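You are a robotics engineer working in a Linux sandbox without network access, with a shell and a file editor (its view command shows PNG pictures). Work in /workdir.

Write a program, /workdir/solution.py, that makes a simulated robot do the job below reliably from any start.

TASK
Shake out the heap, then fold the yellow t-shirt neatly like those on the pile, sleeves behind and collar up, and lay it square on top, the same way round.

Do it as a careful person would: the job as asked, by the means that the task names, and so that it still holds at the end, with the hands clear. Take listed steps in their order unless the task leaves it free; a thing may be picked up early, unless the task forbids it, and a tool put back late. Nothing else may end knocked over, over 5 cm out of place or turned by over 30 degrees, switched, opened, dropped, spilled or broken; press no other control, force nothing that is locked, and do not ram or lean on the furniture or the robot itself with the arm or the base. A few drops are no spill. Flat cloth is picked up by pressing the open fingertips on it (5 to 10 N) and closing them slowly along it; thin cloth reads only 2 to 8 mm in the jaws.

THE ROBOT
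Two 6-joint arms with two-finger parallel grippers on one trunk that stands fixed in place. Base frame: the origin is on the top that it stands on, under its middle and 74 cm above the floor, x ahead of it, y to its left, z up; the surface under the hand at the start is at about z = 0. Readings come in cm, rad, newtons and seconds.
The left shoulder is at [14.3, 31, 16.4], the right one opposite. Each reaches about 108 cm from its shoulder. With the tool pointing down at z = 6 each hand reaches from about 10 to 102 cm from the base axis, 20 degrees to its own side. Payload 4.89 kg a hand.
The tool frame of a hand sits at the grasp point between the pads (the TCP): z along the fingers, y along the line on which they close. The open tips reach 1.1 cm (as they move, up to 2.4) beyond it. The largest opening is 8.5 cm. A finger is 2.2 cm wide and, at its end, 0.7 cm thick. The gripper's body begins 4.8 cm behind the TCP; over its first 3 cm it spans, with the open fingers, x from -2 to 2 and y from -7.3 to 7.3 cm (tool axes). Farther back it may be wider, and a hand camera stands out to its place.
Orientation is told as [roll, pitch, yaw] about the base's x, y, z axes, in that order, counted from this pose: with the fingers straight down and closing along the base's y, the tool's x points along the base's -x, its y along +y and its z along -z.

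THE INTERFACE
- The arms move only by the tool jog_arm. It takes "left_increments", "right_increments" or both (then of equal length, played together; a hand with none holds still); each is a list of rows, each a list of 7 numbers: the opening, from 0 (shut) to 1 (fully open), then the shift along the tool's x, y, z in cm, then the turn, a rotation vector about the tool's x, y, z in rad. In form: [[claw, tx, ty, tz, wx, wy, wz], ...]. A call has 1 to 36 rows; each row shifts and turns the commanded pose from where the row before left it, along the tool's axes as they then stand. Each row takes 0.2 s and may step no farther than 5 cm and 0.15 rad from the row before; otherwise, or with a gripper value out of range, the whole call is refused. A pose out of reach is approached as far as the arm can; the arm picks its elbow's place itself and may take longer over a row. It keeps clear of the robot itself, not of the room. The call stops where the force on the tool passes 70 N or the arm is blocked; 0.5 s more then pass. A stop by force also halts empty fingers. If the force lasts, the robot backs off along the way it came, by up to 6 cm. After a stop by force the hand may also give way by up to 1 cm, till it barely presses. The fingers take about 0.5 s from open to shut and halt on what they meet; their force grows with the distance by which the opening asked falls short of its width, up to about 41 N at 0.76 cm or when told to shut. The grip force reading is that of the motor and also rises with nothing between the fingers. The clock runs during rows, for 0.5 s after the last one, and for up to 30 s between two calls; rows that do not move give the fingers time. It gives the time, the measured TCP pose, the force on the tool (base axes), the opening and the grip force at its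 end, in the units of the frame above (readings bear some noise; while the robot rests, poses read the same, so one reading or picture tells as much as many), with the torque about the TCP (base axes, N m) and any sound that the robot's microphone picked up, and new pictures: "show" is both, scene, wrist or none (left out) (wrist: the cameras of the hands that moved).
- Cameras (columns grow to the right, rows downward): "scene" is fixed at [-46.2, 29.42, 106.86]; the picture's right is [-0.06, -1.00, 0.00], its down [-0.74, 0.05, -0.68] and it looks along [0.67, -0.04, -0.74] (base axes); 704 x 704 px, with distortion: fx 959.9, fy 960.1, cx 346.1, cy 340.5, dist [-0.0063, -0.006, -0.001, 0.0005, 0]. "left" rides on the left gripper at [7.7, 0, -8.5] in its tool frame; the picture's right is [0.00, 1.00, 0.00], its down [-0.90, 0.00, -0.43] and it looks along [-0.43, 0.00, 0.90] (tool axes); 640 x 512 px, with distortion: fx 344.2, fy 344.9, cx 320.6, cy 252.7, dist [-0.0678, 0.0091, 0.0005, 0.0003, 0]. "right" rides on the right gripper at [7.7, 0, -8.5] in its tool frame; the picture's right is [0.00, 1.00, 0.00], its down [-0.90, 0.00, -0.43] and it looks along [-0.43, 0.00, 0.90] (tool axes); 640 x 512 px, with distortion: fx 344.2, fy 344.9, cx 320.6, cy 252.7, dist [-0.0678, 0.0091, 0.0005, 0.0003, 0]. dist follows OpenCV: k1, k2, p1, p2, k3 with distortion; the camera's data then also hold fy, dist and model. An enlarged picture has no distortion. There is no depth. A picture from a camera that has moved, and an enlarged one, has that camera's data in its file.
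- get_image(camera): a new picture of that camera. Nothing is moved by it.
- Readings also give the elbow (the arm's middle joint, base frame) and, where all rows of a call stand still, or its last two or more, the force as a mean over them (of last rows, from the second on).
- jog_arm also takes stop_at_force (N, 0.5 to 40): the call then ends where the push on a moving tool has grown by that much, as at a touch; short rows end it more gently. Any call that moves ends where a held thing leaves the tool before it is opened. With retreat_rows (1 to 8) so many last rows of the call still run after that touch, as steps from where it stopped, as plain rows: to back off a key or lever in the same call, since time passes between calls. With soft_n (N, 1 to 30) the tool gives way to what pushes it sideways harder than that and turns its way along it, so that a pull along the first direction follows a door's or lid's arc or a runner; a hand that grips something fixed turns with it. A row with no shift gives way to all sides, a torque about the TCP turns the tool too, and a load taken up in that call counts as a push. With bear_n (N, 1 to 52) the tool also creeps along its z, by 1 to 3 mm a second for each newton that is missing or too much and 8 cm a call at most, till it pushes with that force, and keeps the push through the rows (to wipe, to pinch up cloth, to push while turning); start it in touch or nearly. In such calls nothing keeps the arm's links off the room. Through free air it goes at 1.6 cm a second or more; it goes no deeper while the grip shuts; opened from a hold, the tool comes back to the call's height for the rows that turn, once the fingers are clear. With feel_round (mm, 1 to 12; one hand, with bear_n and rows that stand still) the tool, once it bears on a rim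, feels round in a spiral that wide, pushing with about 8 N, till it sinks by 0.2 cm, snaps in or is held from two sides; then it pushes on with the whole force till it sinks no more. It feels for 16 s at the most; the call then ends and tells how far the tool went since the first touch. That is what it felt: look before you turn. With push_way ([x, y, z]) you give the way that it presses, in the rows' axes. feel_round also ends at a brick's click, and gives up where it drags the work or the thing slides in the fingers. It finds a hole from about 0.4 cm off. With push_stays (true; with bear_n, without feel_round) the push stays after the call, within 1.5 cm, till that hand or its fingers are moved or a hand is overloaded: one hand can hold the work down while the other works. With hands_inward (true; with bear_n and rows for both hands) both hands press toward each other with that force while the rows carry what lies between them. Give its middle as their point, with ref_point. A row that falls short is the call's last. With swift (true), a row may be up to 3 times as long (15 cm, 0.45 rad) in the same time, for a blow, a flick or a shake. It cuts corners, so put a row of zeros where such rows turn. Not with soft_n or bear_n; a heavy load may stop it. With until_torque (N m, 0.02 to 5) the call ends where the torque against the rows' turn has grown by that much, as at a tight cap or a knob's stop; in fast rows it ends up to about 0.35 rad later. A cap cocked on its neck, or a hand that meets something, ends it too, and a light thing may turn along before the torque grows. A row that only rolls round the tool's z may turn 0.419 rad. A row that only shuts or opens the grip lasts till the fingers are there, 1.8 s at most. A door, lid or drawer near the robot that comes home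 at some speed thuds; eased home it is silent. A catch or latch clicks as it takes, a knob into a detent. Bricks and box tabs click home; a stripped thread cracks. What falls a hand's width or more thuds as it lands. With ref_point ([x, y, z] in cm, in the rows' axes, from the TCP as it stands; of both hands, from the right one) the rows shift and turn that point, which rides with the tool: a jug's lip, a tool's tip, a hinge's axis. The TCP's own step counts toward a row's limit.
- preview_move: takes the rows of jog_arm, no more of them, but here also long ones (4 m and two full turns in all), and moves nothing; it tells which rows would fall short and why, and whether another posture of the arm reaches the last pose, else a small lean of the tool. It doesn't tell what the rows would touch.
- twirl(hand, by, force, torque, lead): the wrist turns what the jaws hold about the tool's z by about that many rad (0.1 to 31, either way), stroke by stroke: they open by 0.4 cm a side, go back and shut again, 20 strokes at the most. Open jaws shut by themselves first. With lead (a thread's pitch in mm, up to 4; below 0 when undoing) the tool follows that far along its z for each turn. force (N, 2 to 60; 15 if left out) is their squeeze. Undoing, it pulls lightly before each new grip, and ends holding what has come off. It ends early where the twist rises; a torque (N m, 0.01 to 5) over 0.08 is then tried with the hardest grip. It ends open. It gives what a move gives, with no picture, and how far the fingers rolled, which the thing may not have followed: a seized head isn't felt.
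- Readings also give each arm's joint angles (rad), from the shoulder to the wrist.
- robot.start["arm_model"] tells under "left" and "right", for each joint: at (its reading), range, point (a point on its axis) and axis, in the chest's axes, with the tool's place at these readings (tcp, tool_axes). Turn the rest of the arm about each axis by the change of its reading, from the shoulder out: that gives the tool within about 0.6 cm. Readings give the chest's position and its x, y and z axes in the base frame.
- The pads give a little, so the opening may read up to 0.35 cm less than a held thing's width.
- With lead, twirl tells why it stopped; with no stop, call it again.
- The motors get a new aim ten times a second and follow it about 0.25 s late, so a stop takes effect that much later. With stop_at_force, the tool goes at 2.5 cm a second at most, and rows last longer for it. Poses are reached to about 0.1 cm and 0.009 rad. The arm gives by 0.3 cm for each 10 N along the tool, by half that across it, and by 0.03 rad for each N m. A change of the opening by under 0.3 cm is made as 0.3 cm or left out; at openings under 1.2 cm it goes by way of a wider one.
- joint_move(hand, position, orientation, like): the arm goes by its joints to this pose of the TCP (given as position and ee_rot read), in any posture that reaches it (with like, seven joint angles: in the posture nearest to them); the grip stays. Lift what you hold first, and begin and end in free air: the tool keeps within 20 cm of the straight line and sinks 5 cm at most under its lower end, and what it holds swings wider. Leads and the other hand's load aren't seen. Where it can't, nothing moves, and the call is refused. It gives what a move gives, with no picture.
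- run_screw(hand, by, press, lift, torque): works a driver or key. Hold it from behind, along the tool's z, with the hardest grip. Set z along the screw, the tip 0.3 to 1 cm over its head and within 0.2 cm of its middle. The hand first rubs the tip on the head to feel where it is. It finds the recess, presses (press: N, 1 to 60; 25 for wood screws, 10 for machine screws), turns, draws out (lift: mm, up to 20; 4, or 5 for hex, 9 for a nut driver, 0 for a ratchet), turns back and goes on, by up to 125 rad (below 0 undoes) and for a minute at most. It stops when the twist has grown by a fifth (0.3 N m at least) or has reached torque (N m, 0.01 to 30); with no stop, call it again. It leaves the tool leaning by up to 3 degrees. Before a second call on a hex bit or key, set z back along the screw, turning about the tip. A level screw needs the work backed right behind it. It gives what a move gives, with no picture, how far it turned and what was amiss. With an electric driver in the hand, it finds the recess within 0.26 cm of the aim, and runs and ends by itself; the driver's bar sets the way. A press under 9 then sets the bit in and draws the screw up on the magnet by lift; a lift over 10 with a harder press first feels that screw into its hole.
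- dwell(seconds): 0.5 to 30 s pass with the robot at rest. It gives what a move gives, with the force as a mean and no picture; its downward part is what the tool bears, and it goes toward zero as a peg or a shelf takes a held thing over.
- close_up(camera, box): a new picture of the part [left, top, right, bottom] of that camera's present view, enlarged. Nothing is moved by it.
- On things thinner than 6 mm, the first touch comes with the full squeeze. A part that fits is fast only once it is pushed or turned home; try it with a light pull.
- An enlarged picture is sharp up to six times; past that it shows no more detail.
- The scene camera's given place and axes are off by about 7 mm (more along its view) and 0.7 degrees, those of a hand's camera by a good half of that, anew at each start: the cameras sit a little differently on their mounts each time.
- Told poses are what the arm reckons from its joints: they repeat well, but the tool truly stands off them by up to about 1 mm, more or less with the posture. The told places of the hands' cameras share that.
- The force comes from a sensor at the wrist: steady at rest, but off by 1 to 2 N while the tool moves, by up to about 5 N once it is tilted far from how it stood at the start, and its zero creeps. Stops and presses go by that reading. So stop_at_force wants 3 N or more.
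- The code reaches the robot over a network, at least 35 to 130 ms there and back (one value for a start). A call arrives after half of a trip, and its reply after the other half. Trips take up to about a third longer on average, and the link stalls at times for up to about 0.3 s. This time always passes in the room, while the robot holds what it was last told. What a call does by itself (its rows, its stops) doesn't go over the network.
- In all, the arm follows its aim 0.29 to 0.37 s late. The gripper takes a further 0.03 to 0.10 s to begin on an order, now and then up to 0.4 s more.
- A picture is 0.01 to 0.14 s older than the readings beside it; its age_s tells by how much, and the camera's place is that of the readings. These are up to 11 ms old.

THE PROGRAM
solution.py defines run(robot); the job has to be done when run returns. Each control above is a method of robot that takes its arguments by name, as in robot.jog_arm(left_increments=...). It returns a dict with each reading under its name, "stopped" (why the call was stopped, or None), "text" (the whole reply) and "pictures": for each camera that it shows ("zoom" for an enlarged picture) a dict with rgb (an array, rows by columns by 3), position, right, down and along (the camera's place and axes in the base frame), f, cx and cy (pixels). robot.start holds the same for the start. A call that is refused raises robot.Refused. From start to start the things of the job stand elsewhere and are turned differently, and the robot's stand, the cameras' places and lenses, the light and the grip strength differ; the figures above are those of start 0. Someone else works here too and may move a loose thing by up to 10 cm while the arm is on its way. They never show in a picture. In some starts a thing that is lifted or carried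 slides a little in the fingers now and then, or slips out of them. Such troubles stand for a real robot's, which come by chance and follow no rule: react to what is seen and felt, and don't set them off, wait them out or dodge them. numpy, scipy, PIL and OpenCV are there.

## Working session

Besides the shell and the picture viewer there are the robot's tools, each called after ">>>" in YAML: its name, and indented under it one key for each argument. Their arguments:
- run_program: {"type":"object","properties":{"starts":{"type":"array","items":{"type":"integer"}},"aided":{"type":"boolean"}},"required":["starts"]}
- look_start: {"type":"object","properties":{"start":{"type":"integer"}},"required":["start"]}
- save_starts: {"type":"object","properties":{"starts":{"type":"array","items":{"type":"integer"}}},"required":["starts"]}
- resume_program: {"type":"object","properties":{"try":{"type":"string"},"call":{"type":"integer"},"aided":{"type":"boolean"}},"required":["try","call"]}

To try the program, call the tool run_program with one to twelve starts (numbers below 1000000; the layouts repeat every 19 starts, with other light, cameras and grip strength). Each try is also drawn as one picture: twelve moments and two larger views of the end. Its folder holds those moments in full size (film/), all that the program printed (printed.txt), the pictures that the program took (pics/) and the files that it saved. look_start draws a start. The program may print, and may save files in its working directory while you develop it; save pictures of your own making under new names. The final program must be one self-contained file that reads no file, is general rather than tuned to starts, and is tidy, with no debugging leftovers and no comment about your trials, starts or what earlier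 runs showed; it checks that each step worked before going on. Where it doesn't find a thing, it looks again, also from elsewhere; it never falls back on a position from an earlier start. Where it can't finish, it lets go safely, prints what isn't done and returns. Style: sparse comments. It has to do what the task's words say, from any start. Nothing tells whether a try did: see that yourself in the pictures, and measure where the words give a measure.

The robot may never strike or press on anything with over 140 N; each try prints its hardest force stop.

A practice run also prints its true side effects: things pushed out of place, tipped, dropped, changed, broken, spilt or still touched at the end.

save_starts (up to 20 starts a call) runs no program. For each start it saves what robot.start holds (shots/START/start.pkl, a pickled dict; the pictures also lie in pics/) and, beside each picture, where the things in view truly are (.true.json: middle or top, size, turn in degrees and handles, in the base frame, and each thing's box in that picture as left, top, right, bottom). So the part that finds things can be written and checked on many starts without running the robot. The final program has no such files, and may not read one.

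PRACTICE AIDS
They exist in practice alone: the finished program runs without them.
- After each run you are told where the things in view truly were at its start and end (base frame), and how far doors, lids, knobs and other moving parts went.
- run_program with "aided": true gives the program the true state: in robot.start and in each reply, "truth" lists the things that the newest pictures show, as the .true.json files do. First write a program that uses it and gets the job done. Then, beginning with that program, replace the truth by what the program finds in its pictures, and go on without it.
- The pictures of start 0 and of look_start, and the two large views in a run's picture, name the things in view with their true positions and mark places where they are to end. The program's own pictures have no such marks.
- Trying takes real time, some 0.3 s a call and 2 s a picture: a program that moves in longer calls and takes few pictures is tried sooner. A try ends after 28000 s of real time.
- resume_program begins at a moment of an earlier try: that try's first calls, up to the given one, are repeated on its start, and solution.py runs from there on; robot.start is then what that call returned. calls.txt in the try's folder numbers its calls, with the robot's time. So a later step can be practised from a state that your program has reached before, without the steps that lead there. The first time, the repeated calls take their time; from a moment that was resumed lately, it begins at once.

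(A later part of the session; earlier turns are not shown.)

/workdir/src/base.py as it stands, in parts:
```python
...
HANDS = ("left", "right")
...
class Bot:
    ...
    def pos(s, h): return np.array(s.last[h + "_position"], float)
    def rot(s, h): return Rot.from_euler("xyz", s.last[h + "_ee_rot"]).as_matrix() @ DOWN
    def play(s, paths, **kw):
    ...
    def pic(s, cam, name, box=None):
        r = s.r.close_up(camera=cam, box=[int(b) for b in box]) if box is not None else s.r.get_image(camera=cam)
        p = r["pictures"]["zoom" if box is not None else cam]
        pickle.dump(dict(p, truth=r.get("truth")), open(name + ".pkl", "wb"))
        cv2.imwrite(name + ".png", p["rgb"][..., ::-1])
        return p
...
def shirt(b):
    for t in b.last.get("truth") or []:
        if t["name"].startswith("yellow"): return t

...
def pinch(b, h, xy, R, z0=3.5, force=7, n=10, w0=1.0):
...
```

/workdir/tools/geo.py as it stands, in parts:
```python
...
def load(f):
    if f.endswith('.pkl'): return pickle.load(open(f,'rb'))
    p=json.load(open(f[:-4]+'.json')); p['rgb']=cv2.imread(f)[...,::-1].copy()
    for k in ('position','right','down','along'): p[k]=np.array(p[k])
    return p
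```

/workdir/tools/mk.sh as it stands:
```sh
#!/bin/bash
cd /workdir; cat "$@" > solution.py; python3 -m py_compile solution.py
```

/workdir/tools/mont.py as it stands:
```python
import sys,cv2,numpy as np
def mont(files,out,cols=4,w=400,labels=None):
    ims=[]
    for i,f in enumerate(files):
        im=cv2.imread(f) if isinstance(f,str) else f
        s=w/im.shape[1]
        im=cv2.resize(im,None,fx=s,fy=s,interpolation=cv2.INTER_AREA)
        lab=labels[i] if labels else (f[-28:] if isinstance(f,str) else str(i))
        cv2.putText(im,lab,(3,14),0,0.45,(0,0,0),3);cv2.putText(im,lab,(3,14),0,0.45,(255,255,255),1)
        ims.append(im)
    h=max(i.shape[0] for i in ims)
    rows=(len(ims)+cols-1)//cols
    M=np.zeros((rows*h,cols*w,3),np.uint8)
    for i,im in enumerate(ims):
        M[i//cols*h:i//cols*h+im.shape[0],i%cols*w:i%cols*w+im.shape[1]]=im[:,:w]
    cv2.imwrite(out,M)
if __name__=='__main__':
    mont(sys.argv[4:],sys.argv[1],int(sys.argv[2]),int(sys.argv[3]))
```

View /workdir/view/m.png

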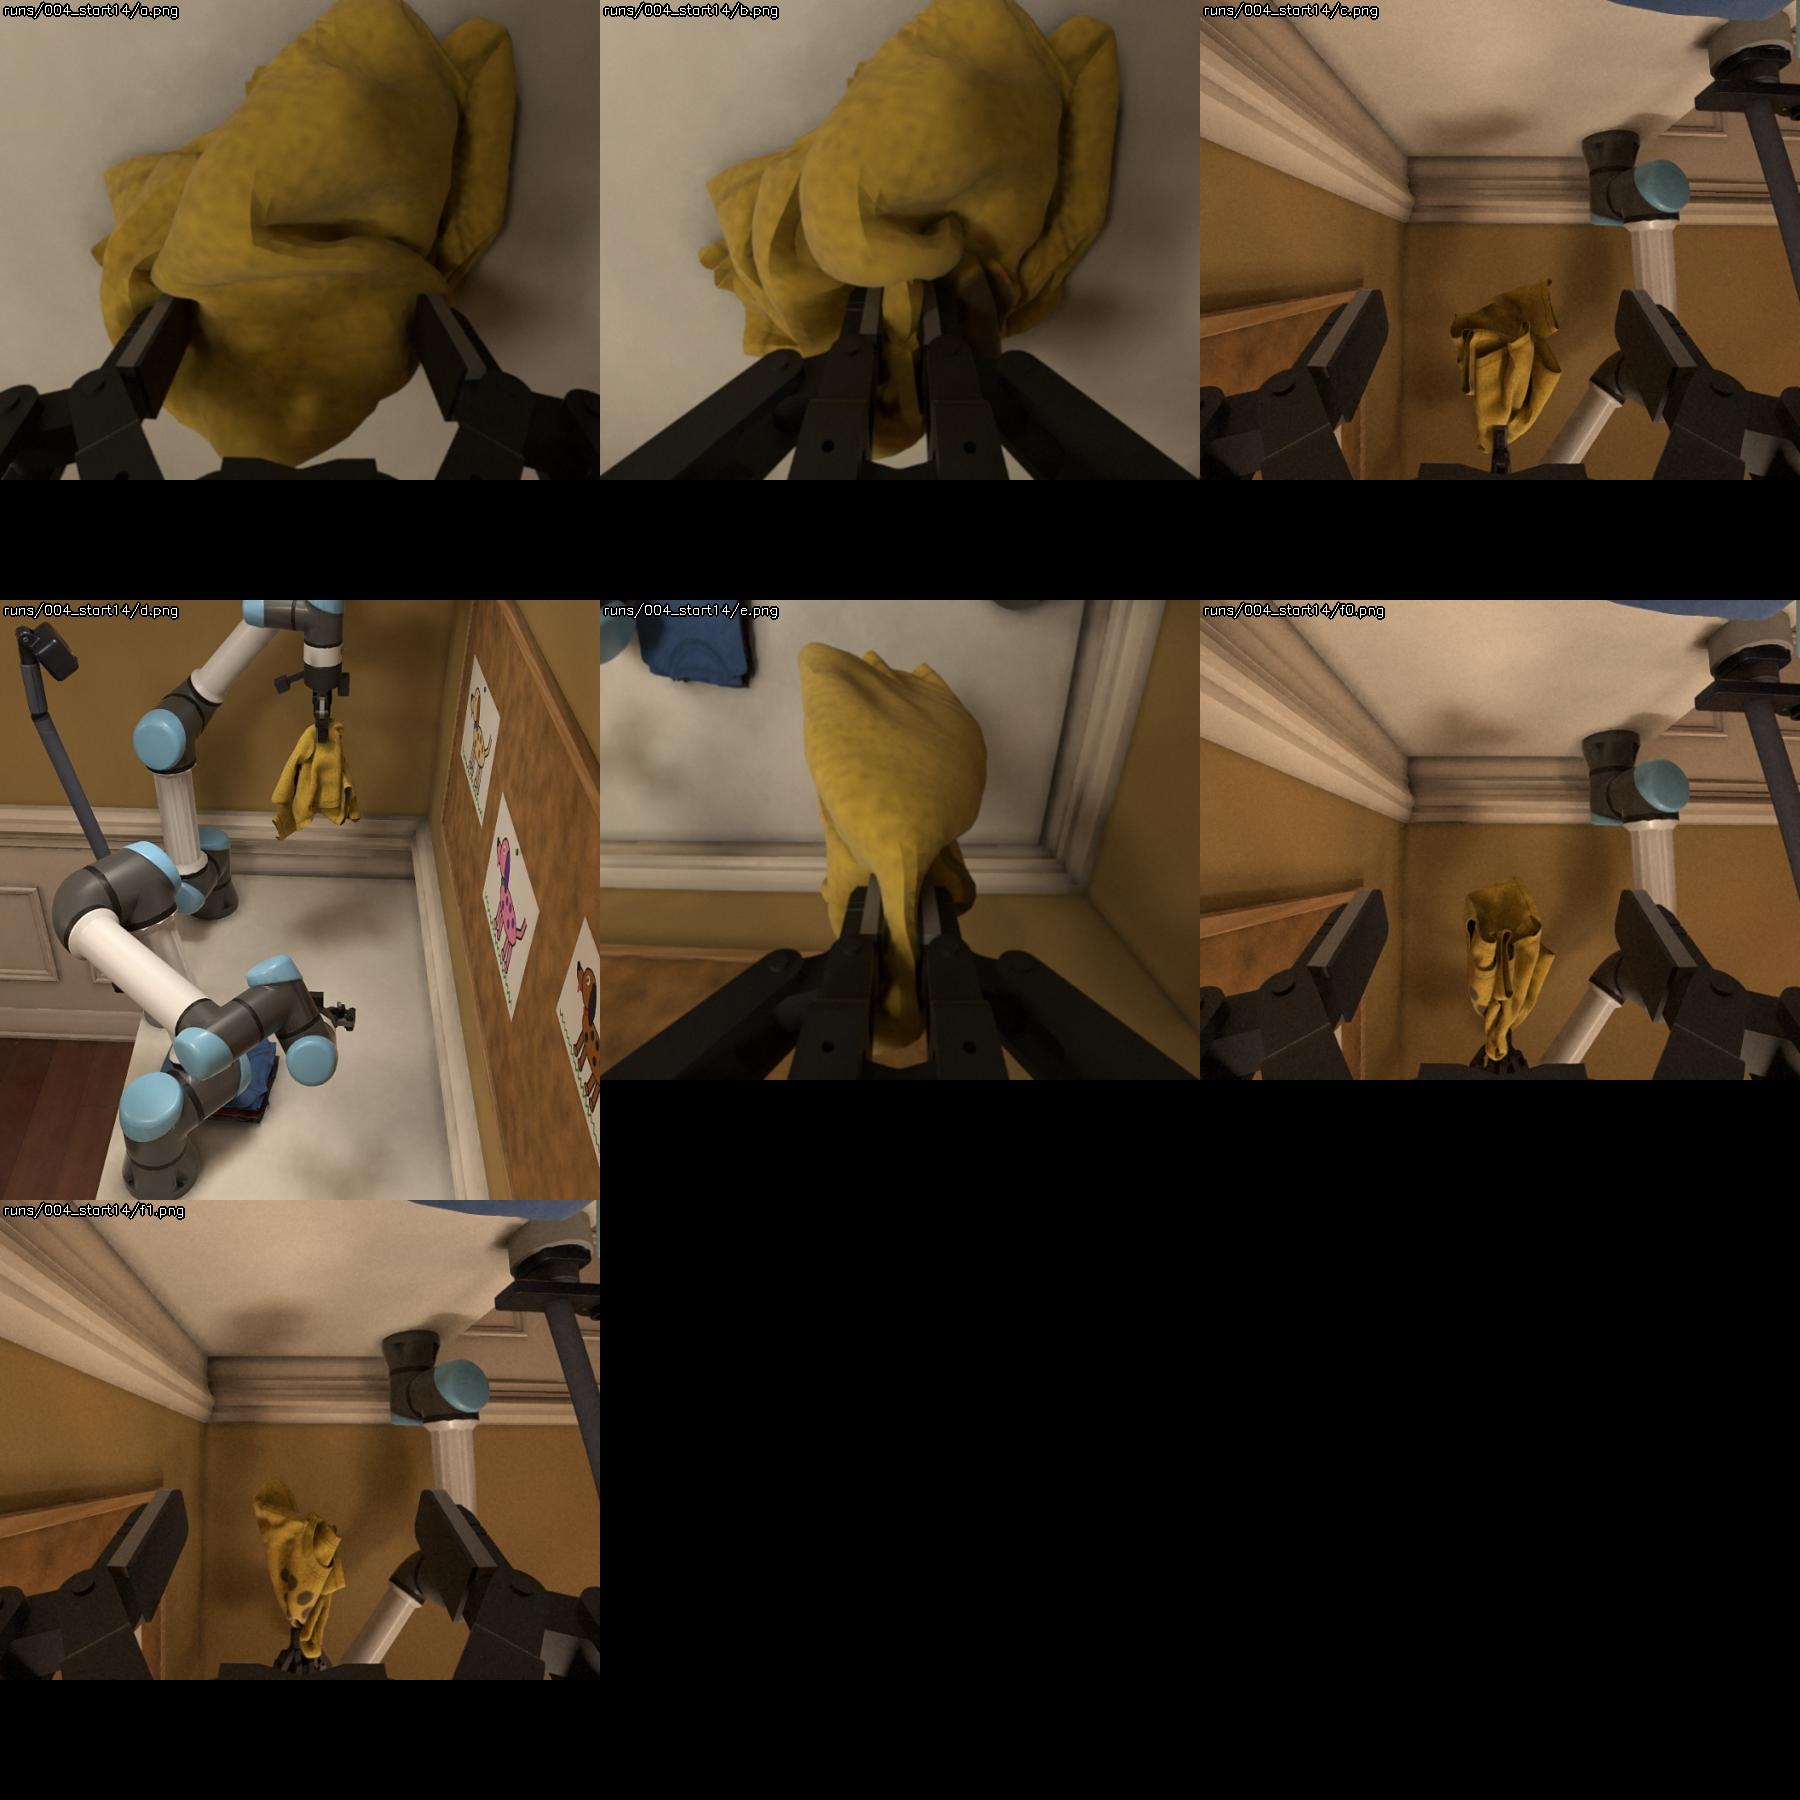

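```bash
cd /workdir; cat > tools/kin.py <<'E'
import numpy as np, pickle
from scipy.spatial.transform import Rotation as Rot
DOWN=np.diag([-1.,1,-1])
def ori(yaw=0.0, pitch=0.0, roll=0.0):
    return Rot.from_euler("xyz", [roll, pitch, yaw], degrees=True).as_matrix() @ DOWN
AM=pickle.load(open('/workdir/shots/14/start.pkl','rb'))['arm_model']
IDX=[0,1,3,4,5,6]
def rod(a,t):
    K=np.array([[0,-a[2],a[1]],[a[2],0,-a[0]],[-a[1],a[0],0]]); return np.eye(3)+np.sin(t)*K+(1-np.cos(t))*K@K
class Arm:
    def __init__(s,h):
        m=AM[h]; s.h=h
        s.q0=np.array(m['at'])[IDX]; s.lim=np.array(m['range'])[IDX]
        s.P=np.array(m['point'])[IDX]+[0,0,16.4]; s.A=np.array(m['axis'])[IDX]; s.A/=np.linalg.norm(s.A,axis=1)[:,None]
        s.tcp=np.array(m['tcp'])+[0,0,16.4]; s.R=Rot.from_matrix(np.array(m['tool_axes']).T).as_matrix()
    def fk(s,q):
        R=np.eye(3);t=np.zeros(3);P=[];A=[]
        for i in range(6):
            p=R@s.P[i]+t;a=R@s.A[i];P.append(p);A.append(a)
            Q=rod(a,q[i]-s.q0[i]); R=Q@R; t=Q@(t-p)+p
        return R@s.tcp+t,R@s.R,np.array(P),np.array(A)
    def ik(s,p,R,q=None,it=60):
        q=s.q0.copy() if q is None else q.copy()
        for _ in range(it):
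            x,Q,P,A=s.fk(q)
            e=np.r_[p-x,20*Rot.from_matrix(R@Q.T).as_rotvec()]
            if np.linalg.norm(e)<0.02: break
            J=np.r_[np.cross(A,x-P).T,20*A.T]
            d=J.T@np.linalg.solve(J@J.T+1.0*np.eye(6),e)
            d*=min(1,0.3/np.abs(d).max())
            q=np.clip(q+d,s.lim[:,0],s.lim[:,1])
        return q,np.linalg.norm(e)
    def caps(s,q,w=1.0):
        x,R,P,A=s.fk(q)
        b=P[0]; off=(P[1]-b)/np.linalg.norm(P[1]-b)
        el=P[2]; el_in=el+off*13.1
        w1=P[3]; w2=P[4]; w3=P[5]
        X,Y,Z=R.T
        ax5=(w3-w2)/np.linalg.norm(w3-w2)
        return {'base':(b-[0,0,16],b+[0,0,1],7.2),'sh':(b,P[1]+off*1.5,6.2),'up':(P[1],el_in,5.4),'el':(el_in+off*1.5,el,6.0),'fore':(el,w1,4.2),
          'w1':(w1-off*1.8,w2,4.2),'w2':(w2-ax5*1.8,w3,4.2),'w3':(w3-Z*1.8,x-Z*12,4.2),
          'body':(x-Z*7-Y*(2.5+2.8*w),x-Z*7+Y*(2.5+2.8*w),2.2),'cam':(x-Z*12+X*3,x-Z*10.5+X*9.5,2.2),'tip':(x-Y*4.3*w,x+Y*4.3*w,1.0)}
def segd(a,b,c,d):
    t=np.linspace(0,1,12)[:,None]; P=a+(b-a)*t
    u=np.clip((P-c)@(d-c)/max((d-c)@(d-c),1e-9),0,1)[:,None]
    return np.linalg.norm(P-(c+(d-c)*u),axis=1).min()
MAST={'foot':(np.array([0,0,0.]),np.array([0,0,6.]),6),'clamp':(np.array([-6,0,11.]),np.array([6,0,11.]),3.5),'mast':(np.array([-2,0,10.]),np.array([-16,0,70.]),2.5)}
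def clear(ca,cb):
    return min((segd(a[0],a[1],b[0],b[1])-a[2]-b[2],k,l) for k,a in ca.items() for l,b in cb.items())
def report(arm,q,wall=57,w=1.0):
    c=arm.caps(q,w)
    wx=min((66-max(a[0][0],a[1][0])-a[2],k) for k,a in c.items())
    wy=min((wall-max(a[0][1],a[1][1])-a[2],k) for k,a in c.items() if k not in('base','sh'))
    wz=min((min(a[0][2],a[1][2])-a[2],k) for k,a in c.items() if k not in('base','tip'))
    own=clear({k:c[k] for k in('w2','w3','body','cam','tip')},{k:c[k] for k in('base','sh','up')})
    own=min(own,clear({k:c[k] for k in('body','cam','tip')},{k:c[k] for k in('fore',)}))
    return dict(wx=wx,wy=wy,wz=wz,own=own,mast=clear(c,MAST))
ARM={h:Arm(h) for h in('left','right')}
def show(wall=57,**poses):
    C={}
    for h,(p,R) in poses.items():
        a=ARM[h]; q=a.q0.copy(); x0,R0,_,_=a.fk(q); w=Rot.from_matrix(R@R0.T).as_rotvec()
        for t in np.linspace(.2,1,5): q,e=a.ik(x0+(np.array(p)-x0)*t,Rot.from_rotvec(w*t).as_matrix()@R0,q)
        C[h]=a.caps(q)
        print(h,p,'err %.1f'%e,np.round(q,2),' '.join(f"{k}={v[0]:.0f}({v[1]})" for k,v in report(a,q,wall).items()))
    if len(C)==2:
        v=clear(C['left'],C['right']); print('   between %.1f'%v[0],v[1:])
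if __name__=='__main__':
    for h in ARM:
        print(h,'min clearance, tool down yaw0, z=2 (x rows, y cols)')
        ys=range(50,-45,-5); print('    ',' '.join('%4d'%y for y in ys))
        for x in range(60,5,-5):
            o=[]
            for y in ys:
                a=ARM[h]; q,e=a.ik(np.array([x,y,2.]),ori())
                r=report(a,q); k=min((k for k in r if k!='wz'),key=lambda k:r[k][0])
                o.append('   -' if e>0.3 else '%3.0f%s'%(r[k][0],{'wx':'x','wy':'y','own':'o','mast':'m'}[k]))
            print('%4d'%x,' '.join(o))
    for p in [(45,10,60),(45,10,70),(45,10,78),(50,-10,78),(50,25,75)]:
        for pit in (0,-45,-80):
            show(left=(p,ori(-45,pit))); show(right=(p,ori(60,pit)))
E
python3 tools/kin.py
```

```text
left min clearance, tool down yaw0, z=2 (x rows, y cols)
       50   45   40   35   30   25   20   15   10    5    0   -5  -10  -15  -20  -25  -30  -35  -40
  60  -7y  -3y   1y   2x   2x   2x   2x   2x   2x   2x   2x   2x   2x   1x   0x  -1x  -1x    -    -
  55  -6y  -3y   1y   5y   7x   7x   7x   7x   7x   7x   7x   7x   6x   5x   5x   4x   3x   2x    -
  50  -5y  -2y   1y   5y   9y  11y  12x  12x  12x  12x  12x  12x  11x  10x   9x   8x   7x   7x    -
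  45  -4y  -1y   2y   5y   9y  10y  12y  13o  13o  14o  14o  14o  14o  14x  13x  12x  11x  11x   9m
  40  -3y  -0y   3y   5y   9y  10y  11y  13y  14o  14o  14o  14o  14o  14o  14o  14o  14m  12m  10m
  35  -1y   1y   3y   6y   8o  10y  10y  12y  14y  14o  14m  14o  14o  14o  14o  13m  12m  11m   9m
  30  -0y   3o   3o   3o   5o   7o   9y  10y  12m  10m   9m  10m  12m  14o  13m  12m  10m   9m   8m
  25    -    -    -    -   1o   4o   6o   9y   8m   5m   4m   5m   8m  12m  12m  10m   9m   7m   6m
  20    -    -    -    -    -   1o   4o   7y   5m   1m  -1m   1m   5m  10m  11m   9m   7m   5m   4m
  15    -    -    -    -    -    -   1y   4y   4m  -0m  -4m  -0m   4m   8m  11m   8m   6m   4m   2m
  10    -    -    -    -    -    -  -4y   2y   1m  -1m  -4m  -1m   1m   5m   9m   8m   5m   3m   0m
right min clearance, tool down yaw0, z=2 (x rows, y cols)
       50   45   40   35   30   25   20   15   10    5    0   -5  -10  -15  -20  -25  -30  -35  -40
  60    -    -    -    -  -1x  -1x   0x   1x   2x   2x   2x   2x   2x   2x   2x   2x   2x   2x   2x
  55    -    -    -   2x   3x   4x   5x   5x   6x   7x   7x   7x   7x   7x   7x   7x   7x   7x   7x
  50    -    -    -   7x   7x   8x   9x  10x  11x  12x  12x  12x  12x  12x  12x  12x  12x  11o  11o
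  45    -    -   9m  11x  12x  12x  13x  14x  14o  14o  14o  14o  13o  13o  13o  13o  12o  11o  11o
  40    -    -  10y  12m  14m  14o  14o  14o  14o  14o  14o  14o  14o  13o  13o  13o  12o  11o  10o
  35    -   5y   9m  11m  12m  13m  14o  14o  14o  14o  14m  14o  14o  13o  12o  10o   8o   7o   6o
  30    -   5y   8m   9m  10m  12m  13m  14o  12m  10m   9m  10m  12m  12o   9o   7o   5o   3o   3o
  25    -   4m   6m   7m   9m  10m  12m  12m   8m   5m   4m   5m   8m  10o   6o   4o   1o    -    -
  20    -   2m   4m   5m   7m   9m  11m  10m   5m   1m  -1m   1m   5m   8o   4o   1o    -    -    -
  15    -   0m   2m   4m   6m   8m  11m   8m   4m  -0m  -4m  -0m   4m   6o   2o    -    -    -    -
  10  -4m  -2m   0m   3m   5m   8m   9m   5m   1m  -1m  -4m  -1m   1m   5m   1o    -    -    -    -
left (45, 10, 60) err 0.0 [ 0.42  0.23  0.6   0.83  1.57 -0.37] wx=15(body) wy=14(el) wz=10(sh) own=8(cam) mast=18(sh)
right (45, 10, 60) err 81.8 [ 2.56 -0.82  2.52 -1.14  2.97  0.49] wx=28(el) wy=89(tip) wz=10(sh) own=-5(cam) mast=29(base)
left (45, 10, 60) err 0.0 [ 0.22 -0.33  1.53  1.91  1.19 -0.42] wx=17(tip) wy=7(el) wz=10(sh) own=14(cam) mast=17(sh)
right (45, 10, 60) err 0.0 [ 0.6   0.03  1.24  2.01  1.26 -0.33] wx=16(tip) wy=44(tip) wz=10(sh) own=13(cam) mast=19(sh)
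left (45, 10, 60) err 0.0 [ 0.08 -0.44  2.02  2.92  0.88 -0.15] wx=17(tip) wy=8(el) wz=10(sh) own=17(cam) mast=17(sh)
right (45, 10, 60) err 0.0 [ 0.53 -0.04  1.73  3.06  1.06 -0.1 ] wx=16(tip) wy=44(tip) wz=10(sh) own=16(cam) mast=18(sh)
left (45, 10, 70) err 57.2 [ 0.39  1.5   0.03 -1.14  1.66 -0.54] wx=-20(w1) wy=22(up) wz=10(sh) own=6(body) mast=17(up)
right (45, 10, 70) err 71.8 [ 2.97 -0.11  0.13 -0.91  1.7  -2.73] wx=42(tip) wy=94(w1) wz=10(sh) own=1(cam) mast=29(base)
left (45, 10, 70) err 0.0 [ 0.22 -0.21  1.16  1.66  1.19 -0.42] wx=17(tip) wy=8(el) wz=10(sh) own=14(cam) mast=17(sh)
right (45, 10, 70) err 0.0 [ 0.6   0.15  0.83  1.71  1.26 -0.33] wx=16(tip) wy=44(tip) wz=10(sh) own=13(cam) mast=19(sh)
left (45, 10, 70) err 0.0 [ 0.08 -0.42  1.75  2.68  0.88 -0.15] wx=17(tip) wy=8(el) wz=10(sh) own=17(cam) mast=17(sh)
right (45, 10, 70) err 0.0 [ 0.53 -0.04  1.47  2.8   1.06 -0.1 ] wx=16(tip) wy=44(tip) wz=10(sh) own=16(cam) mast=18(sh)
left (45, 10, 78) err 90.1 [ 0.55  1.47  0.93 -0.91  1.9  -0.65] wx=-3(w1) wy=21(up) wz=-14(w2) own=-2(body) mast=14(up)
right (45, 10, 78) err 90.7 [ 0.76 -0.56  2.75 -1.15  0.9  -0.49] wx=48(w1) wy=72(tip) wz=10(sh) own=4(w3) mast=12(tip)
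left (45, 10, 78) err 0.0 [ 0.22 -0.06  0.76  1.41  1.19 -0.42] wx=17(tip) wy=9(el) wz=10(sh) own=14(cam) mast=17(sh)
right (45, 10, 78) err 0.8 [ 0.6   0.48  0.03  1.24  1.26 -0.33] wx=16(tip) wy=44(tip) wz=10(sh) own=13(cam) mast=19(sh)
left (45, 10, 78) err 0.0 [ 0.08 -0.35  1.5   2.49  0.88 -0.15] wx=17(tip) wy=9(el) wz=10(sh) own=17(cam) mast=17(sh)
right (45, 10, 78) err 0.0 [ 0.53  0.01  1.21  2.59  1.06 -0.1 ] wx=16(tip) wy=44(tip) wz=10(sh) own=16(cam) mast=18(sh)
left (50, -10, 78) err 94.2 [ 0.75  1.8   0.33 -1.03  1.84 -0.04] wx=1(w1) wy=20(up) wz=-20(w2) own=2(body) mast=8(up)
right (50, -10, 78) err 78.8 [ 0.66 -0.45  2.66 -1.15  1.49 -1.36] wx=45(w1) wy=76(w2) wz=10(sh) own=5(cam) mast=20(sh)
left (50, -10, 78) err 11.7 [ 0.63  0.61  0.03  1.23  1.46 -0.11] wx=9(tip) wy=21(up) wz=10(sh) own=12(cam) mast=19(sh)
right (50, -10, 78) err 0.0 [ 0.1   0.12  0.52  1.17  0.96 -0.77] wx=11(tip) wy=64(tip) wz=10(sh) own=15(cam) mast=17(sh)
left (50, -10, 78) err 0.0 [ 0.61  0.09  1.13  2.61  1.39 -0.03] wx=12(tip) wy=12(el) wz=10(sh) own=13(cam) mast=19(sh)
right (50, -10, 78) err 0.0 [-0.06 -0.21  1.39  2.37  0.49 -0.34] wx=11(tip) wy=64(tip) wz=10(sh) own=18(cam) mast=17(sh)
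left (50, 25, 75) err 91.9 [ 0.02  1.95  0.03 -1.15  1.53 -0.75] wx=-20(w2) wy=11(el) wz=-21(w2) own=7(cam) mast=17(sh)
right (50, 25, 75) err 79.1 [ 0.8   1.48  0.03 -1.15 -1.53  2.89] wx=-2(w1) wy=26(tip) wz=-1(cam) own=14(cam) mast=9(up)
left (50, 25, 75) err 0.0 [-0.28 -0.14  0.87  1.18  0.91 -0.9 ] wx=12(tip) wy=4(w1) wz=10(sh) own=16(cam) mast=18(sh)
right (50, 25, 75) err 32.3 [ 0.75  0.89  0.03  1.1   1.36 -0.19] wx=8(w1) wy=28(tip) wz=10(sh) own=12(cam) mast=17(up)
left (50, 25, 75) err 0.0 [-0.51 -0.43  1.59  2.15  0.32 -0.55] wx=12(tip) wy=1(w1) wz=10(sh) own=19(cam) mast=14(el)
right (50, 25, 75) err 0.0 [ 0.73  0.39  0.82  2.6   1.25 -0.06] wx=11(tip) wy=29(tip) wz=10(sh) own=15(cam) mast=20(el)
```

```bash
cd /workdir; cat >> src/base.py <<'E'

def slerp(A, B, t):
    return Rot.from_rotvec(Rot.from_matrix(B @ A.T).as_rotvec() * t).as_matrix() @ A

def route(b, step=4.5, turn=0.14, **kw):
    ways = {h: kw.pop(h) for h in HANDS if h in kw}
    cur = {h: (b.pos(h), b.rot(h), b.claw[h]) for h in ways}
    paths = {h: [] for h in ways}
    for i in range(len(next(iter(ways.values())))):
        n = 1; G = {}
        for h in ways:
            g = list(ways[h][i]) + [None] * 3
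            g = [cur[h][k] if g[k] is None else g[k] for k in range(3)]
            g[0] = np.array(g[0], float); G[h] = g
            st = step[i] if isinstance(step, (list, tuple)) else step
            n = max(n, int(np.ceil(np.linalg.norm(g[0] - cur[h][0]) / st)), int(np.ceil(Rot.from_matrix(g[1] @ cur[h][1].T).magnitude() / turn)))
        for h in ways:
            paths[h] += [(cur[h][0] + (G[h][0] - cur[h][0]) * k / n, slerp(cur[h][1], G[h][1], k / n), G[h][2]) for k in range(1, n + 1)]
            cur[h] = G[h]
    return b.play(paths, **kw)

def shake(b, hands, d, n=2):
    d = np.array(d, float)
    seq = [1, 1, 0, 0] * n
    b.play({h: [(b.pos(h) + d * k, b.rot(h), 0) for k in seq] for h in hands}, swift=True)

def truth(b):
    b.last["truth"] = b.r.get_image(camera="scene").get("truth")
    T = shirt(b); print("   truth", T)
    return T
E
cat > src/e3.py <<'E'

def run(robot):
    b = Bot(robot)
    t0=time.time()
    def say(s): b.say(s+" [%d]"%(time.time()-t0))
    T=shirt(b)
    c=np.array(T["centre"])
    var = 0 if c[1]>25 else 1 if c[1]<18 else 2
    tip=np.array(T["own_corners"][2])
    LOOK=([30,28,55],ori(-10,5))
    if var<2:
        route(b,left=[([35,36,45],ori(-20,0))],right=[([tip[0],tip[1],14],ori(0,0),0.6)])
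        b.pic("right","a")
        pinch(b,"right",tip[:2]+[0,1],ori(0),w0=0.6,n=6); say("pinched")
        b.pic("right","b")
    else:
        route(b,left=[([35,38,45],ori(-20,0))]*2,right=[([c[0],c[1],18],ori(0,0),0.6),([c[0],c[1],10],)])
        p=b.pos("right")
        b.play({"right":[(p,ori(),0)]*2}); say("shut")
    route(b,right=[([c[0]+5,c[1]-8,30],ori(20,0)),([46,0,72],ori(50,-50))]); say("up")
    shake(b,["right"],[0,0,-12]); say("shaken")
    route(b,left=[([38,38,35],ori(-70,-45))]); say("look")
    b.pic("left","c"); T=truth(b)
    if var==0:
        g=np.array(T["own_corners"][3]); R=ori(-65,-55)
        route(b,left=[(g-R[:,2]*12,R,1.0)]); b.pic("left","d"); T=truth(b)
        g=np.array(T["own_corners"][3])+[0,0,1]
        route(b,left=[(g+R[:,2]*0.5,R,1.0)],step=3); b.pic("left","e")
        b.play({"left":[(b.pos("left"),R,0)]*2}); say("got"); b.pic("left","f")
        route(b,left=[([40,20,35],ori(-60,-40)),([40,41,55],ori(-30,-25))],right=[([42,-8,65],ori(50,-40)),([40,-9,55],ori(30,-25))]); say("both")
        b.pic("scene","g"); truth(b)
        for k in range(3):
            route(b,right=[(b.pos("right")+[0,-2,0],)]); say("stretch")
        b.pic("scene","h"); truth(b)
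    else:
        L=72-min(p[2] for p in T["own_corners"]); print("L",L)
        route(b,left=[([30,34,55],ori(-20,5))])
        route(b,right=[([50,22,L+1],ori(55,-40)),([50,22-L*0.9,4],ori(10,0))],step=4); say("laid")
        route(b,left=[([38,15,50],ori(0,10))]); b.pic("left","d"); truth(b)
E
tools/mk.sh src/base.py src/e3.py
```

```text
(no output)
```

>>> run_program:
  starts: [14,12,10]
  aided: true

```text
start 14: the program ran to its end; ended at 32 s after 26 calls; force stops 0; side effects: paint tee is still touched; picture: runs/005_start14/film.png
truly, at the start (base frame, cm): yellow t-shirt middle [30.5, 26.7, 3.5], its own corners (two of the hem, then the upper outer ends) [[22.4, 27.7, 0.2], [30.2, 29.0, 0.1], [31.4, 16.7, 0.1], [24.9, 34.4, 0.3]], the middle of its top edge [39.3, 20.8, 0.2], 17% lying open; folded blue t-shirt middle [14.9, -19.7, 5.2], turned -96.0 degrees; folded red t-shirt middle [15.0, -20.8, 3.1], turned -95.0 degrees
truly, at the end (base frame, cm): yellow t-shirt middle [41.8, -13.7, 35.5], its own corners (two of the hem, then the upper outer ends) [[41.7, -21.0, 34.4], [44.0, -20.0, 38.6], [42.8, -16.5, 53.3], [35.0, -16.9, 10.9]], the middle of its top edge [45.2, -18.0, 26.2], 10% lying open
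ed (forearm on something outside); the commanded pose is now the measured one
look [138] t 19.3 | l [37.21, 36.2, 37.53] rot [-0.077, -0.59, -0.97] F [0.0, -0.1, 0.6] w 8.51 g 0.0 | r [46.05, -0.07, 71.72] rot [0.002, -0.868, 0.869] F [-1.6, 0.6, -1.5] w 0.3 g 23.3
   truth {'name': 'yellow t-shirt', 'centre': [47.5, 2.5, 53.4], 'corners': [[41.6, -6.1, 38.6], [52.0, -4.3, 48.6], [55.3, 5.2, 40.8], [44.4, 10.5, 61.2]], 'top_z': 72.4, 'own_corners': [[51.5, -3.6, 51.7], [52.6, -1.9, 56.4], [49.8, 0.0, 71.2], [42.4, -2.6, 28.7]], 'lies_open': 0.1, 'neck': [52.7, 0.8, 44.2]}
   truth {'name': 'yellow t-shirt', 'centre': [47.6, 2.6, 53.4], 'corners': [[41.7, -6.0, 38.6], [52.0, -4.3, 48.6], [55.3, 5.3, 40.8], [44.4, 10.5, 61.2]], 'top_z': 72.4, 'own_corners': [[51.5, -3.6, 51.7], [52.6, -1.8, 56.4], [49.8, 0.0, 71.2], [42.4, -2.5, 28.7]], 'lies_open': 0.1, 'neck': [52.6, 0.8, 44.2]}
got [175] t 25.2 | l [42.66, -2.86, 29.41] rot [-0.002, -0.962, -1.133] F [-0.5, -0.9, 1.1] w 0.0 g 21.6 | r [46.02, -0.04, 71.72] rot [0.002, -0.868, 0.869] F [-1.6, 0.2, -1.4] w 0.3 g 23.4
both [194] t 28.8 | l [39.8, 40.95, 55.02] rot [0.004, -0.44, -0.523] F [0.3, -0.6, 0.2] w 0.0 g 21.6 | r [39.99, -8.97, 55.0] rot [0.004, -0.438, 0.52] F [-0.6, -0.1, -1.2] w 0.3 g 22.1
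   truth {'name': 'yellow t-shirt', 'centre': [41.5, -7.7, 35.5], 'corners': [[31.5, -12.1, 21.4], [41.0, -16.0, 31.3], [49.1, -9.7, 22.5], [43.4, 0.9, 43.2]], 'top_z': 54.4, 'own_corners': [[41.1, -14.9, 34.3], [43.4, -14.0, 38.6], [42.7, -10.5, 53.3], [34.0, -10.6, 11.1]], 'lies_open': 0.1, 'neck': [44.7, -12.1, 26.2]}
stretch [203] t 30.1 | l [39.8, 40.99, 55.05] rot [0.003, -0.436, -0.524] F [0.5, -0.3, 0.4] w 0.0 g 22.1 | r [39.96, -10.98, 54.98] rot [0.002, -0.436, 0.522] F [-0.8, 0.2, -0.9] w 0.3 g 22.4
stretch [207] t 31.1 | l [39.8, 41.0, 55.05] rot [0.003, -0.436, -0.524] F [0.5, -0.2, 0.3] w 0.0 g 21.9 | r [39.98, -12.99, 55.05] rot [-0.002, -0.436, 0.524] F [-0.2, -0.1, -1.2] w 0.3 g 23.3
stretch [210] t 32.1 | l [39.8, 40.99, 55.05] rot [0.003, -0.436, -0.524] F [0.4, -0.1, 0.4] w 0.0 g 21.7 | r [39.99, -14.94, 54.98] rot [-0.002, -0.436, 0.524] F [-1.1, 0.2, -1.0] w 0.3 g 23.0
   truth {'name': 'yellow t-shirt', 'centre': [41.7, -14.1, 35.5], 'corners': [[32.3, -19.5, 21.4], [41.5, -22.6, 31.5], [49.3, -16.4, 22.7], [42.8, -5.4, 44.1]], 'top_z': 54.4, 'own_corners': [[41.5, -21.4, 34.5], [43.9, -20.3, 38.8], [42.8, -16.5, 53.4], [34.7, -18.0, 11.1]], 'lies_open': 0.1, 'neck': [44.8, -18.7, 26.3]}

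start 12: the program ran to its end; ended at 27 s after 16 calls; force stops 0; side effects: paint tee is still touched; picture: runs/005_start12/film.png
truly, at the start (base frame, cm): yellow t-shirt middle [26.9, 17.0, 3.5], its own corners (two of the hem, then the upper outer ends) [[19.0, 18.5, 0.2], [26.8, 19.3, 0.1], [27.2, 7.0, 0.1], [21.9, 25.0, 0.3]], the middle of its top edge [35.3, 10.5, 0.2], 17% lying open; folded blue t-shirt middle [29.8, -22.2, 5.2], turned -59.0 degrees; folded red t-shirt middle [30.4, -22.7, 3.1], turned -58.0 degrees; folded grey t-shirt middle [30.6, -21.9, 1.0], turned -60.0 degrees
truly, at the end (base frame, cm): yellow t-shirt middle [52.5, -0.5, 2.1], its own corners (two of the hem, then the upper outer ends) [[43.9, -6.4, 0.2], [55.2, -5.9, 0.5], [49.9, -13.5, 0.1], [45.7, 18.2, 0.1]], the middle of its top edge [53.1, 4.8, 0.2], 34% lying open; folded grey t-shirt middle [30.6, -21.9, 1.0], turned -60.0 degrees; folded red t-shirt middle [30.4, -22.7, 3.1], turned -58.0 degrees; folded blue t-shirt middle [29.8, -22.2, 5.2], turned -59.0 degrees
pressed t 4.6 | l [34.93, 36.05, 45.04] rot [0.002, 0.002, -0.349] F [0.0, 0.1, 0.1] w 8.53 g 0.0 | r [27.21, 8.06, 3.1] rot [0.005, -0.002, 0.007] F [-0.8, 0.1, 2.4] w 5.13 g 0.3
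pinched t 8.1 | l [34.93, 36.04, 45.04] rot [0.002, 0.0, -0.349] F [-0.1, 0.1, 0.0] w 8.53 g 0.1 | r [27.22, 8.07, 3.08] rot [0.004, -0.002, 0.0] F [-1.5, 0.4, 6.7] w 0.24 g 33.5
pinched [47] t 8.1 | l [34.93, 36.04, 45.04] rot [0.002, 0.0, -0.349] F [-0.1, 0.1, 0.0] w 8.53 g 0.1 | r [27.22, 8.07, 3.08] rot [0.004, -0.002, 0.0] F [-1.5, 0.4, 6.7] w 0.24 g 33.5
up [80] t 12.4 | l [34.93, 36.04, 45.04] rot [0.002, 0.0, -0.349] F [0.0, 0.2, 0.1] w 8.53 g 0.0 | r [46.21, 0.46, 71.75] rot [-0.003, -0.868, 0.876] F [0.7, -0.7, -1.9] w 0.2 g 32.1
shaken [96] t 14.8 | l [34.93, 36.03, 45.04] rot [0.002, 0.002, -0.349] F [0.0, 0.0, 0.1] w 8.53 g 0.1 | r [46.19, 0.45, 71.77] rot [-0.002, -0.868, 0.876] F [0.5, -0.2, -2.2] w 0.2 g 32.3
stopped: stopped in row 9 (left hand): the arm was blocked (forearm on something outside); the commanded pose is now the measured one
look [113] t 17.9 | l [37.26, 36.12, 37.52] rot [-0.07, -0.597, -0.979] F [0.3, 1.2, 2.4] w 8.53 g 0.0 | r [46.21, 0.44, 71.7] rot [-0.002, -0.867, 0.874] F [0.0, 0.1, -2.1] w 0.2 g 31.7
   truth {'name': 'yellow t-shirt', 'centre': [48.0, 3.2, 53.7], 'corners': [[39.6, -2.7, 38.8], [47.9, -6.7, 50.6], [56.1, 2.9, 40.9], [47.5, 11.7, 61.8]], 'top_z': 72.7, 'own_corners': [[45.1, -6.0, 52.1], [52.3, -2.6, 57.1], [47.0, -0.9, 67.0], [41.6, 0.4, 28.9]], 'lies_open': 0.11, 'neck': [52.3, -0.1, 44.4]}
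L 43.1
laid [155] t 25.4 | l [30.0, 33.98, 54.96] rot [0.0, 0.087, -0.351] F [0.1, -0.1, 0.5] w 8.53 g 0.1 | r [50.03, -16.7, 3.99] rot [0.002, 0.0, 0.176] F [-0.8, 1.3, 0.0] w 0.2 g 31.7
   truth {'name': 'yellow t-shirt', 'centre': [52.5, -0.5, 2.1], 'corners': [[43.5, -14.8, 0.2], [53.6, -17.4, 2.5], [55.5, 21.4, 0.4], [43.8, 18.6, 0.8]], 'top_z': 6.9, 'own_corners': [[43.9, -6.4, 0.2], [55.2, -5.9, 0.5], [49.9, -13.5, 0.1], [45.7, 18.2, 0.1]], 'lies_open': 0.34, 'neck': [53.1, 4.8, 0.2]}

start 10: the program ran to its end; ended at 23 s after 12 calls; force stops 0; side effects: paint tee is still touched; picture: runs/005_start10/film.png
truly, at the start (base frame, cm): yellow t-shirt middle [30.4, 20.0, 3.5], its own corners (two of the hem, then the upper outer ends) [[22.8, 17.1, 0.2], [29.1, 21.9, 0.1], [35.9, 11.6, 0.1], [21.9, 24.2, 0.3]], the middle of its top edge [41.0, 18.9, 0.2], 17% lying open; folded blue t-shirt middle [24.9, -22.9, 5.2], turned -99.0 degrees; folded red t-shirt middle [25.0, -24.2, 3.1], turned -98.0 degrees
truly, at the end (base frame, cm): yellow t-shirt middle [51.2, 5.6, 1.9], its own corners (two of the hem, then the upper outer ends) [[55.1, 9.7, 0.7], [46.7, 5.7, 2.2], [56.7, 18.9, 0.5], [53.5, 15.3, 0.4]], the middle of its top edge [55.3, 18.0, 2.6], 23% lying open; folded grey t-shirt middle [25.7, -23.9, 1.0], turned -101.0 degrees; folded blue t-shirt middle [24.9, -22.9, 5.2], turned -99.0 degrees; folded red t-shirt middle [25.0, -24.2, 3.1], turned -98.0 degrees
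shut [15] t 4.4 | l [34.96, 38.0, 44.99] rot [0.0, 0.0, -0.349] F [-0.3, 0.0, -0.8] w 8.53 g 0.0 | r [30.4, 20.05, 10.03] rot [0.0, 0.002, 0.0] F [0.3, 0.3, 0.4] w 0.4 g 35.8
up [42] t 8.2 | l [34.96, 38.0, 44.99] rot [0.0, 0.0, -0.349] F [-0.4, 0.1, -0.4] w 8.53 g 0.1 | r [45.81, -0.17, 71.99] rot [-0.002, -0.871, 0.873] F [0.2, 1.6, -2.2] w 0.36 g 35.6
shaken [59] t 10.5 | l [34.95, 38.0, 44.98] rot [0.0, 0.0, -0.349] F [-0.3, 0.0, -0.1] w 8.53 g 0.0 | r [45.79, -0.19, 71.95] rot [0.0, -0.88, 0.871] F [0.3, 1.7, -1.9] w 0.36 g 35.5
stopped: stopped in row 9 (left hand): the arm was blocked (forearm on something outside); the commanded pose is now the measured one
look [79] t 13.5 | l [37.22, 36.67, 37.73] rot [-0.08, -0.571, -0.944] F [-0.2, 0.5, 0.3] w 8.53 g 0.1 | r [45.8, -0.18, 71.94] rot [0.0, -0.88, 0.871] F [0.5, 1.2, -2.1] w 0.36 g 35.9
   truth {'name': 'yellow t-shirt', 'centre': [48.2, 3.0, 56.9], 'corners': [[39.3, 0.5, 43.4], [53.9, -4.6, 48.1], [56.7, 6.3, 59.3], [47.1, 13.0, 47.1]], 'top_z': 73.7, 'own_corners': [[53.2, 1.3, 48.3], [46.9, 0.6, 56.9], [53.4, 9.1, 46.0], [49.0, -3.7, 39.8]], 'lies_open': 0.13, 'neck': [46.4, 12.6, 46.8]}
L 32.2
laid [138] t 21.2 | l [30.02, 34.03, 55.05] rot [0.002, 0.085, -0.353] F [-0.1, -0.3, -0.4] w 8.53 g 0.0 | r [50.03, -6.97, 4.18] rot [0.004, -0.007, 0.175] F [0.0, 1.5, 3.0] w 0.36 g 35.8
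   truth {'name': 'yellow t-shirt', 'centre': [51.2, 5.6, 1.9], 'corners': [[41.2, 18.5, 1.5], [49.1, -7.3, 1.3], [54.7, -8.8, 2.4], [58.0, 18.8, 1.4]], 'top_z': 5.1, 'own_corners': [[55.1, 9.8, 0.7], [46.7, 5.7, 2.2], [56.7, 18.9, 0.5], [53.5, 15.3, 0.4]], 'lies_open': 0.23, 'neck': [55.3, 18.0, 2.6]}
```

```bash
cd /workdir; ls -d runs/*; ls -la --time-style=full-iso runs/00[5-7]*/[a-h].png
```

```text
runs/002_start14
runs/003_start14
runs/004_start14
runs/005_start10
runs/005_start12
runs/005_start14
-rw-r--r-- 1 agent agent 353492 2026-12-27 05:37:46.063514418 +0000 runs/005_start10/c.png
-rw-r--r-- 1 agent agent 363651 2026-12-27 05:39:00.619511070 +0000 runs/005_start10/d.png
-rw-r--r-- 1 agent agent 460317 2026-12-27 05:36:27.811517932 +0000 runs/005_start12/a.png
-rw-r--r-- 1 agent agent 439004 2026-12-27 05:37:15.671515783 +0000 runs/005_start12/b.png
-rw-r--r-- 1 agent agent 425495 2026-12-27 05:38:20.295512881 +0000 runs/005_start12/c.png
-rw-r--r-- 1 agent agent 432930 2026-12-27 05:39:11.231510593 +0000 runs/005_start12/d.png
-rw-r--r-- 1 agent agent 453086 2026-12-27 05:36:29.771517844 +0000 runs/005_start14/a.png
-rw-r--r-- 1 agent agent 442048 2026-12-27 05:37:29.771515150 +0000 runs/005_start14/b.png
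-rw-r--r-- 1 agent agent 369909 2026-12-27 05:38:48.043511635 +0000 runs/005_start14/c.png
-rw-r--r-- 1 agent agent 390031 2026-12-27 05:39:03.827510926 +0000 runs/005_start14/d.png
-rw-r--r-- 1 agent agent 368488 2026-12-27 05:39:15.407510406 +0000 runs/005_start14/e.png
-rw-r--r-- 1 agent agent 366656 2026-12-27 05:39:24.467509999 +0000 runs/005_start14/f.png
-rw-r--r-- 1 agent agent 713154 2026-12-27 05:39:43.983509122 +0000 runs/005_start14/g.png
-rw-r--r-- 1 agent agent 712583 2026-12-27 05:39:59.527508424 +0000 runs/005_start14/h.png
```

```bash
cd /workdir; python3 tools/mont.py view/m.png 3 600 runs/005_start14/{a,b,c,d,e,f}.png runs/005_start12/{c,d}.png runs/005_start10/d.png; head -20 runs/005_start14/printed.txt | cut -c1-250
```

```text
pressed t 5.3 | l [34.96, 35.99, 44.96] rot [0.002, -0.003, -0.346] F [0.5, 0.5, -0.3] w 8.51 g 0.1 | r [31.44, 17.64, 3.04] rot [0.003, 0.0, 0.0] F [0.2, -0.4, 2.5] w 5.11 g 0.3
pinched t 9.1 | l [34.96, 35.99, 44.97] rot [0.002, -0.003, -0.346] F [0.6, 0.4, -0.1] w 8.51 g 0.1 | r [31.41, 17.72, 3.12] rot [-0.002, -0.002, 0.0] F [-1.0, -0.8, 7.3] w 0.33 g 24.3
pinched [60] t 9.1 | l [34.96, 35.99, 44.97] rot [0.002, -0.003, -0.346] F [0.6, 0.4, -0.1] w 8.51 g 0.1 | r [31.41, 17.72, 3.12] rot [-0.002, -0.002, 0.0] F [-1.0, -0.8, 7.3] w 0.33 g 24.3
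up [106] t 13.7 | l [34.97, 35.98, 44.96] rot [0.002, -0.003, -0.346] F [0.5, 0.5, -0.2] w 8.51 g 0.0 | r [46.1, -0.04, 71.73] rot [0.001, -0.867, 0.871] F [-1.2, 0.6, -1.7] w 0.3 g 22.8
shaken [122] t 16.1 | l [34.96, 35.99, 44.96] rot [0.002, -0.003, -0.346] F [0.9, 0.3, 0.3] w 8.51 g 0.1 | r [46.05, -0.06, 71.74] rot [0.002, -0.869, 0.869] F [-1.3, 0.0, -1.8] w 0.3 g 23.3
stopped: stopped in row 9 (left hand): the arm was blocked (forearm on something outside); the commanded pose is now the measured one
look [138] t 19.3 | l [37.21, 36.2, 37.53] rot [-0.077, -0.59, -0.97] F [0.0, -0.1, 0.6] w 8.51 g 0.0 | r [46.05, -0.07, 71.72] rot [0.002, -0.868, 0.869] F [-1.6, 0.6, -1.5] w 0.3 g 23.3
   truth {'name': 'yellow t-shirt', 'centre': [47.5, 2.5, 53.4], 'corners': [[41.6, -6.1, 38.6], [52.0, -4.3, 48.6], [55.3, 5.2, 40.8], [44.4, 10.5, 61.2]], 'top_z': 72.4, 'own_corners': [[51.5, -3.6, 51.7], [52.6, -1.9, 56.4], [49.8, 0.0, 71.2], [42
   truth {'name': 'yellow t-shirt', 'centre': [47.6, 2.6, 53.4], 'corners': [[41.7, -6.0, 38.6], [52.0, -4.3, 48.6], [55.3, 5.3, 40.8], [44.4, 10.5, 61.2]], 'top_z': 72.4, 'own_corners': [[51.5, -3.6, 51.7], [52.6, -1.8, 56.4], [49.8, 0.0, 71.2], [42
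got [175] t 25.2 | l [42.66, -2.86, 29.41] rot [-0.002, -0.962, -1.133] F [-0.5, -0.9, 1.1] w 0.0 g 21.6 | r [46.02, -0.04, 71.72] rot [0.002, -0.868, 0.869] F [-1.6, 0.2, -1.4] w 0.3 g 23.4
both [194] t 28.8 | l [39.8, 40.95, 55.02] rot [0.004, -0.44, -0.523] F [0.3, -0.6, 0.2] w 0.0 g 21.6 | r [39.99, -8.97, 55.0] rot [0.004, -0.438, 0.52] F [-0.6, -0.1, -1.2] w 0.3 g 22.1
   truth {'name': 'yellow t-shirt', 'centre': [41.5, -7.7, 35.5], 'corners': [[31.5, -12.1, 21.4], [41.0, -16.0, 31.3], [49.1, -9.7, 22.5], [43.4, 0.9, 43.2]], 'top_z': 54.4, 'own_corners': [[41.1, -14.9, 34.3], [43.4, -14.0, 38.6], [42.7, -10.5, 53.
stretch [203] t 30.1 | l [39.8, 40.99, 55.05] rot [0.003, -0.436, -0.524] F [0.5, -0.3, 0.4] w 0.0 g 22.1 | r [39.96, -10.98, 54.98] rot [0.002, -0.436, 0.522] F [-0.8, 0.2, -0.9] w 0.3 g 22.4
stretch [207] t 31.1 | l [39.8, 41.0, 55.05] rot [0.003, -0.436, -0.524] F [0.5, -0.2, 0.3] w 0.0 g 21.9 | r [39.98, -12.99, 55.05] rot [-0.002, -0.436, 0.524] F [-0.2, -0.1, -1.2] w 0.3 g 23.3
stretch [210] t 32.1 | l [39.8, 40.99, 55.05] rot [0.003, -0.436, -0.524] F [0.4, -0.1, 0.4] w 0.0 g 21.7 | r [39.99, -14.94, 54.98] rot [-0.002, -0.436, 0.524] F [-1.1, 0.2, -1.0] w 0.3 g 23.0
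   truth {'name': 'yellow t-shirt', 'centre': [41.7, -14.1, 35.5], 'corners': [[32.3, -19.5, 21.4], [41.5, -22.6, 31.5], [49.3, -16.4, 22.7], [42.8, -5.4, 44.1]], 'top_z': 54.4, 'own_corners': [[41.5, -21.4, 34.5], [43.9, -20.3, 38.8], [42.8, -16.5, 
```

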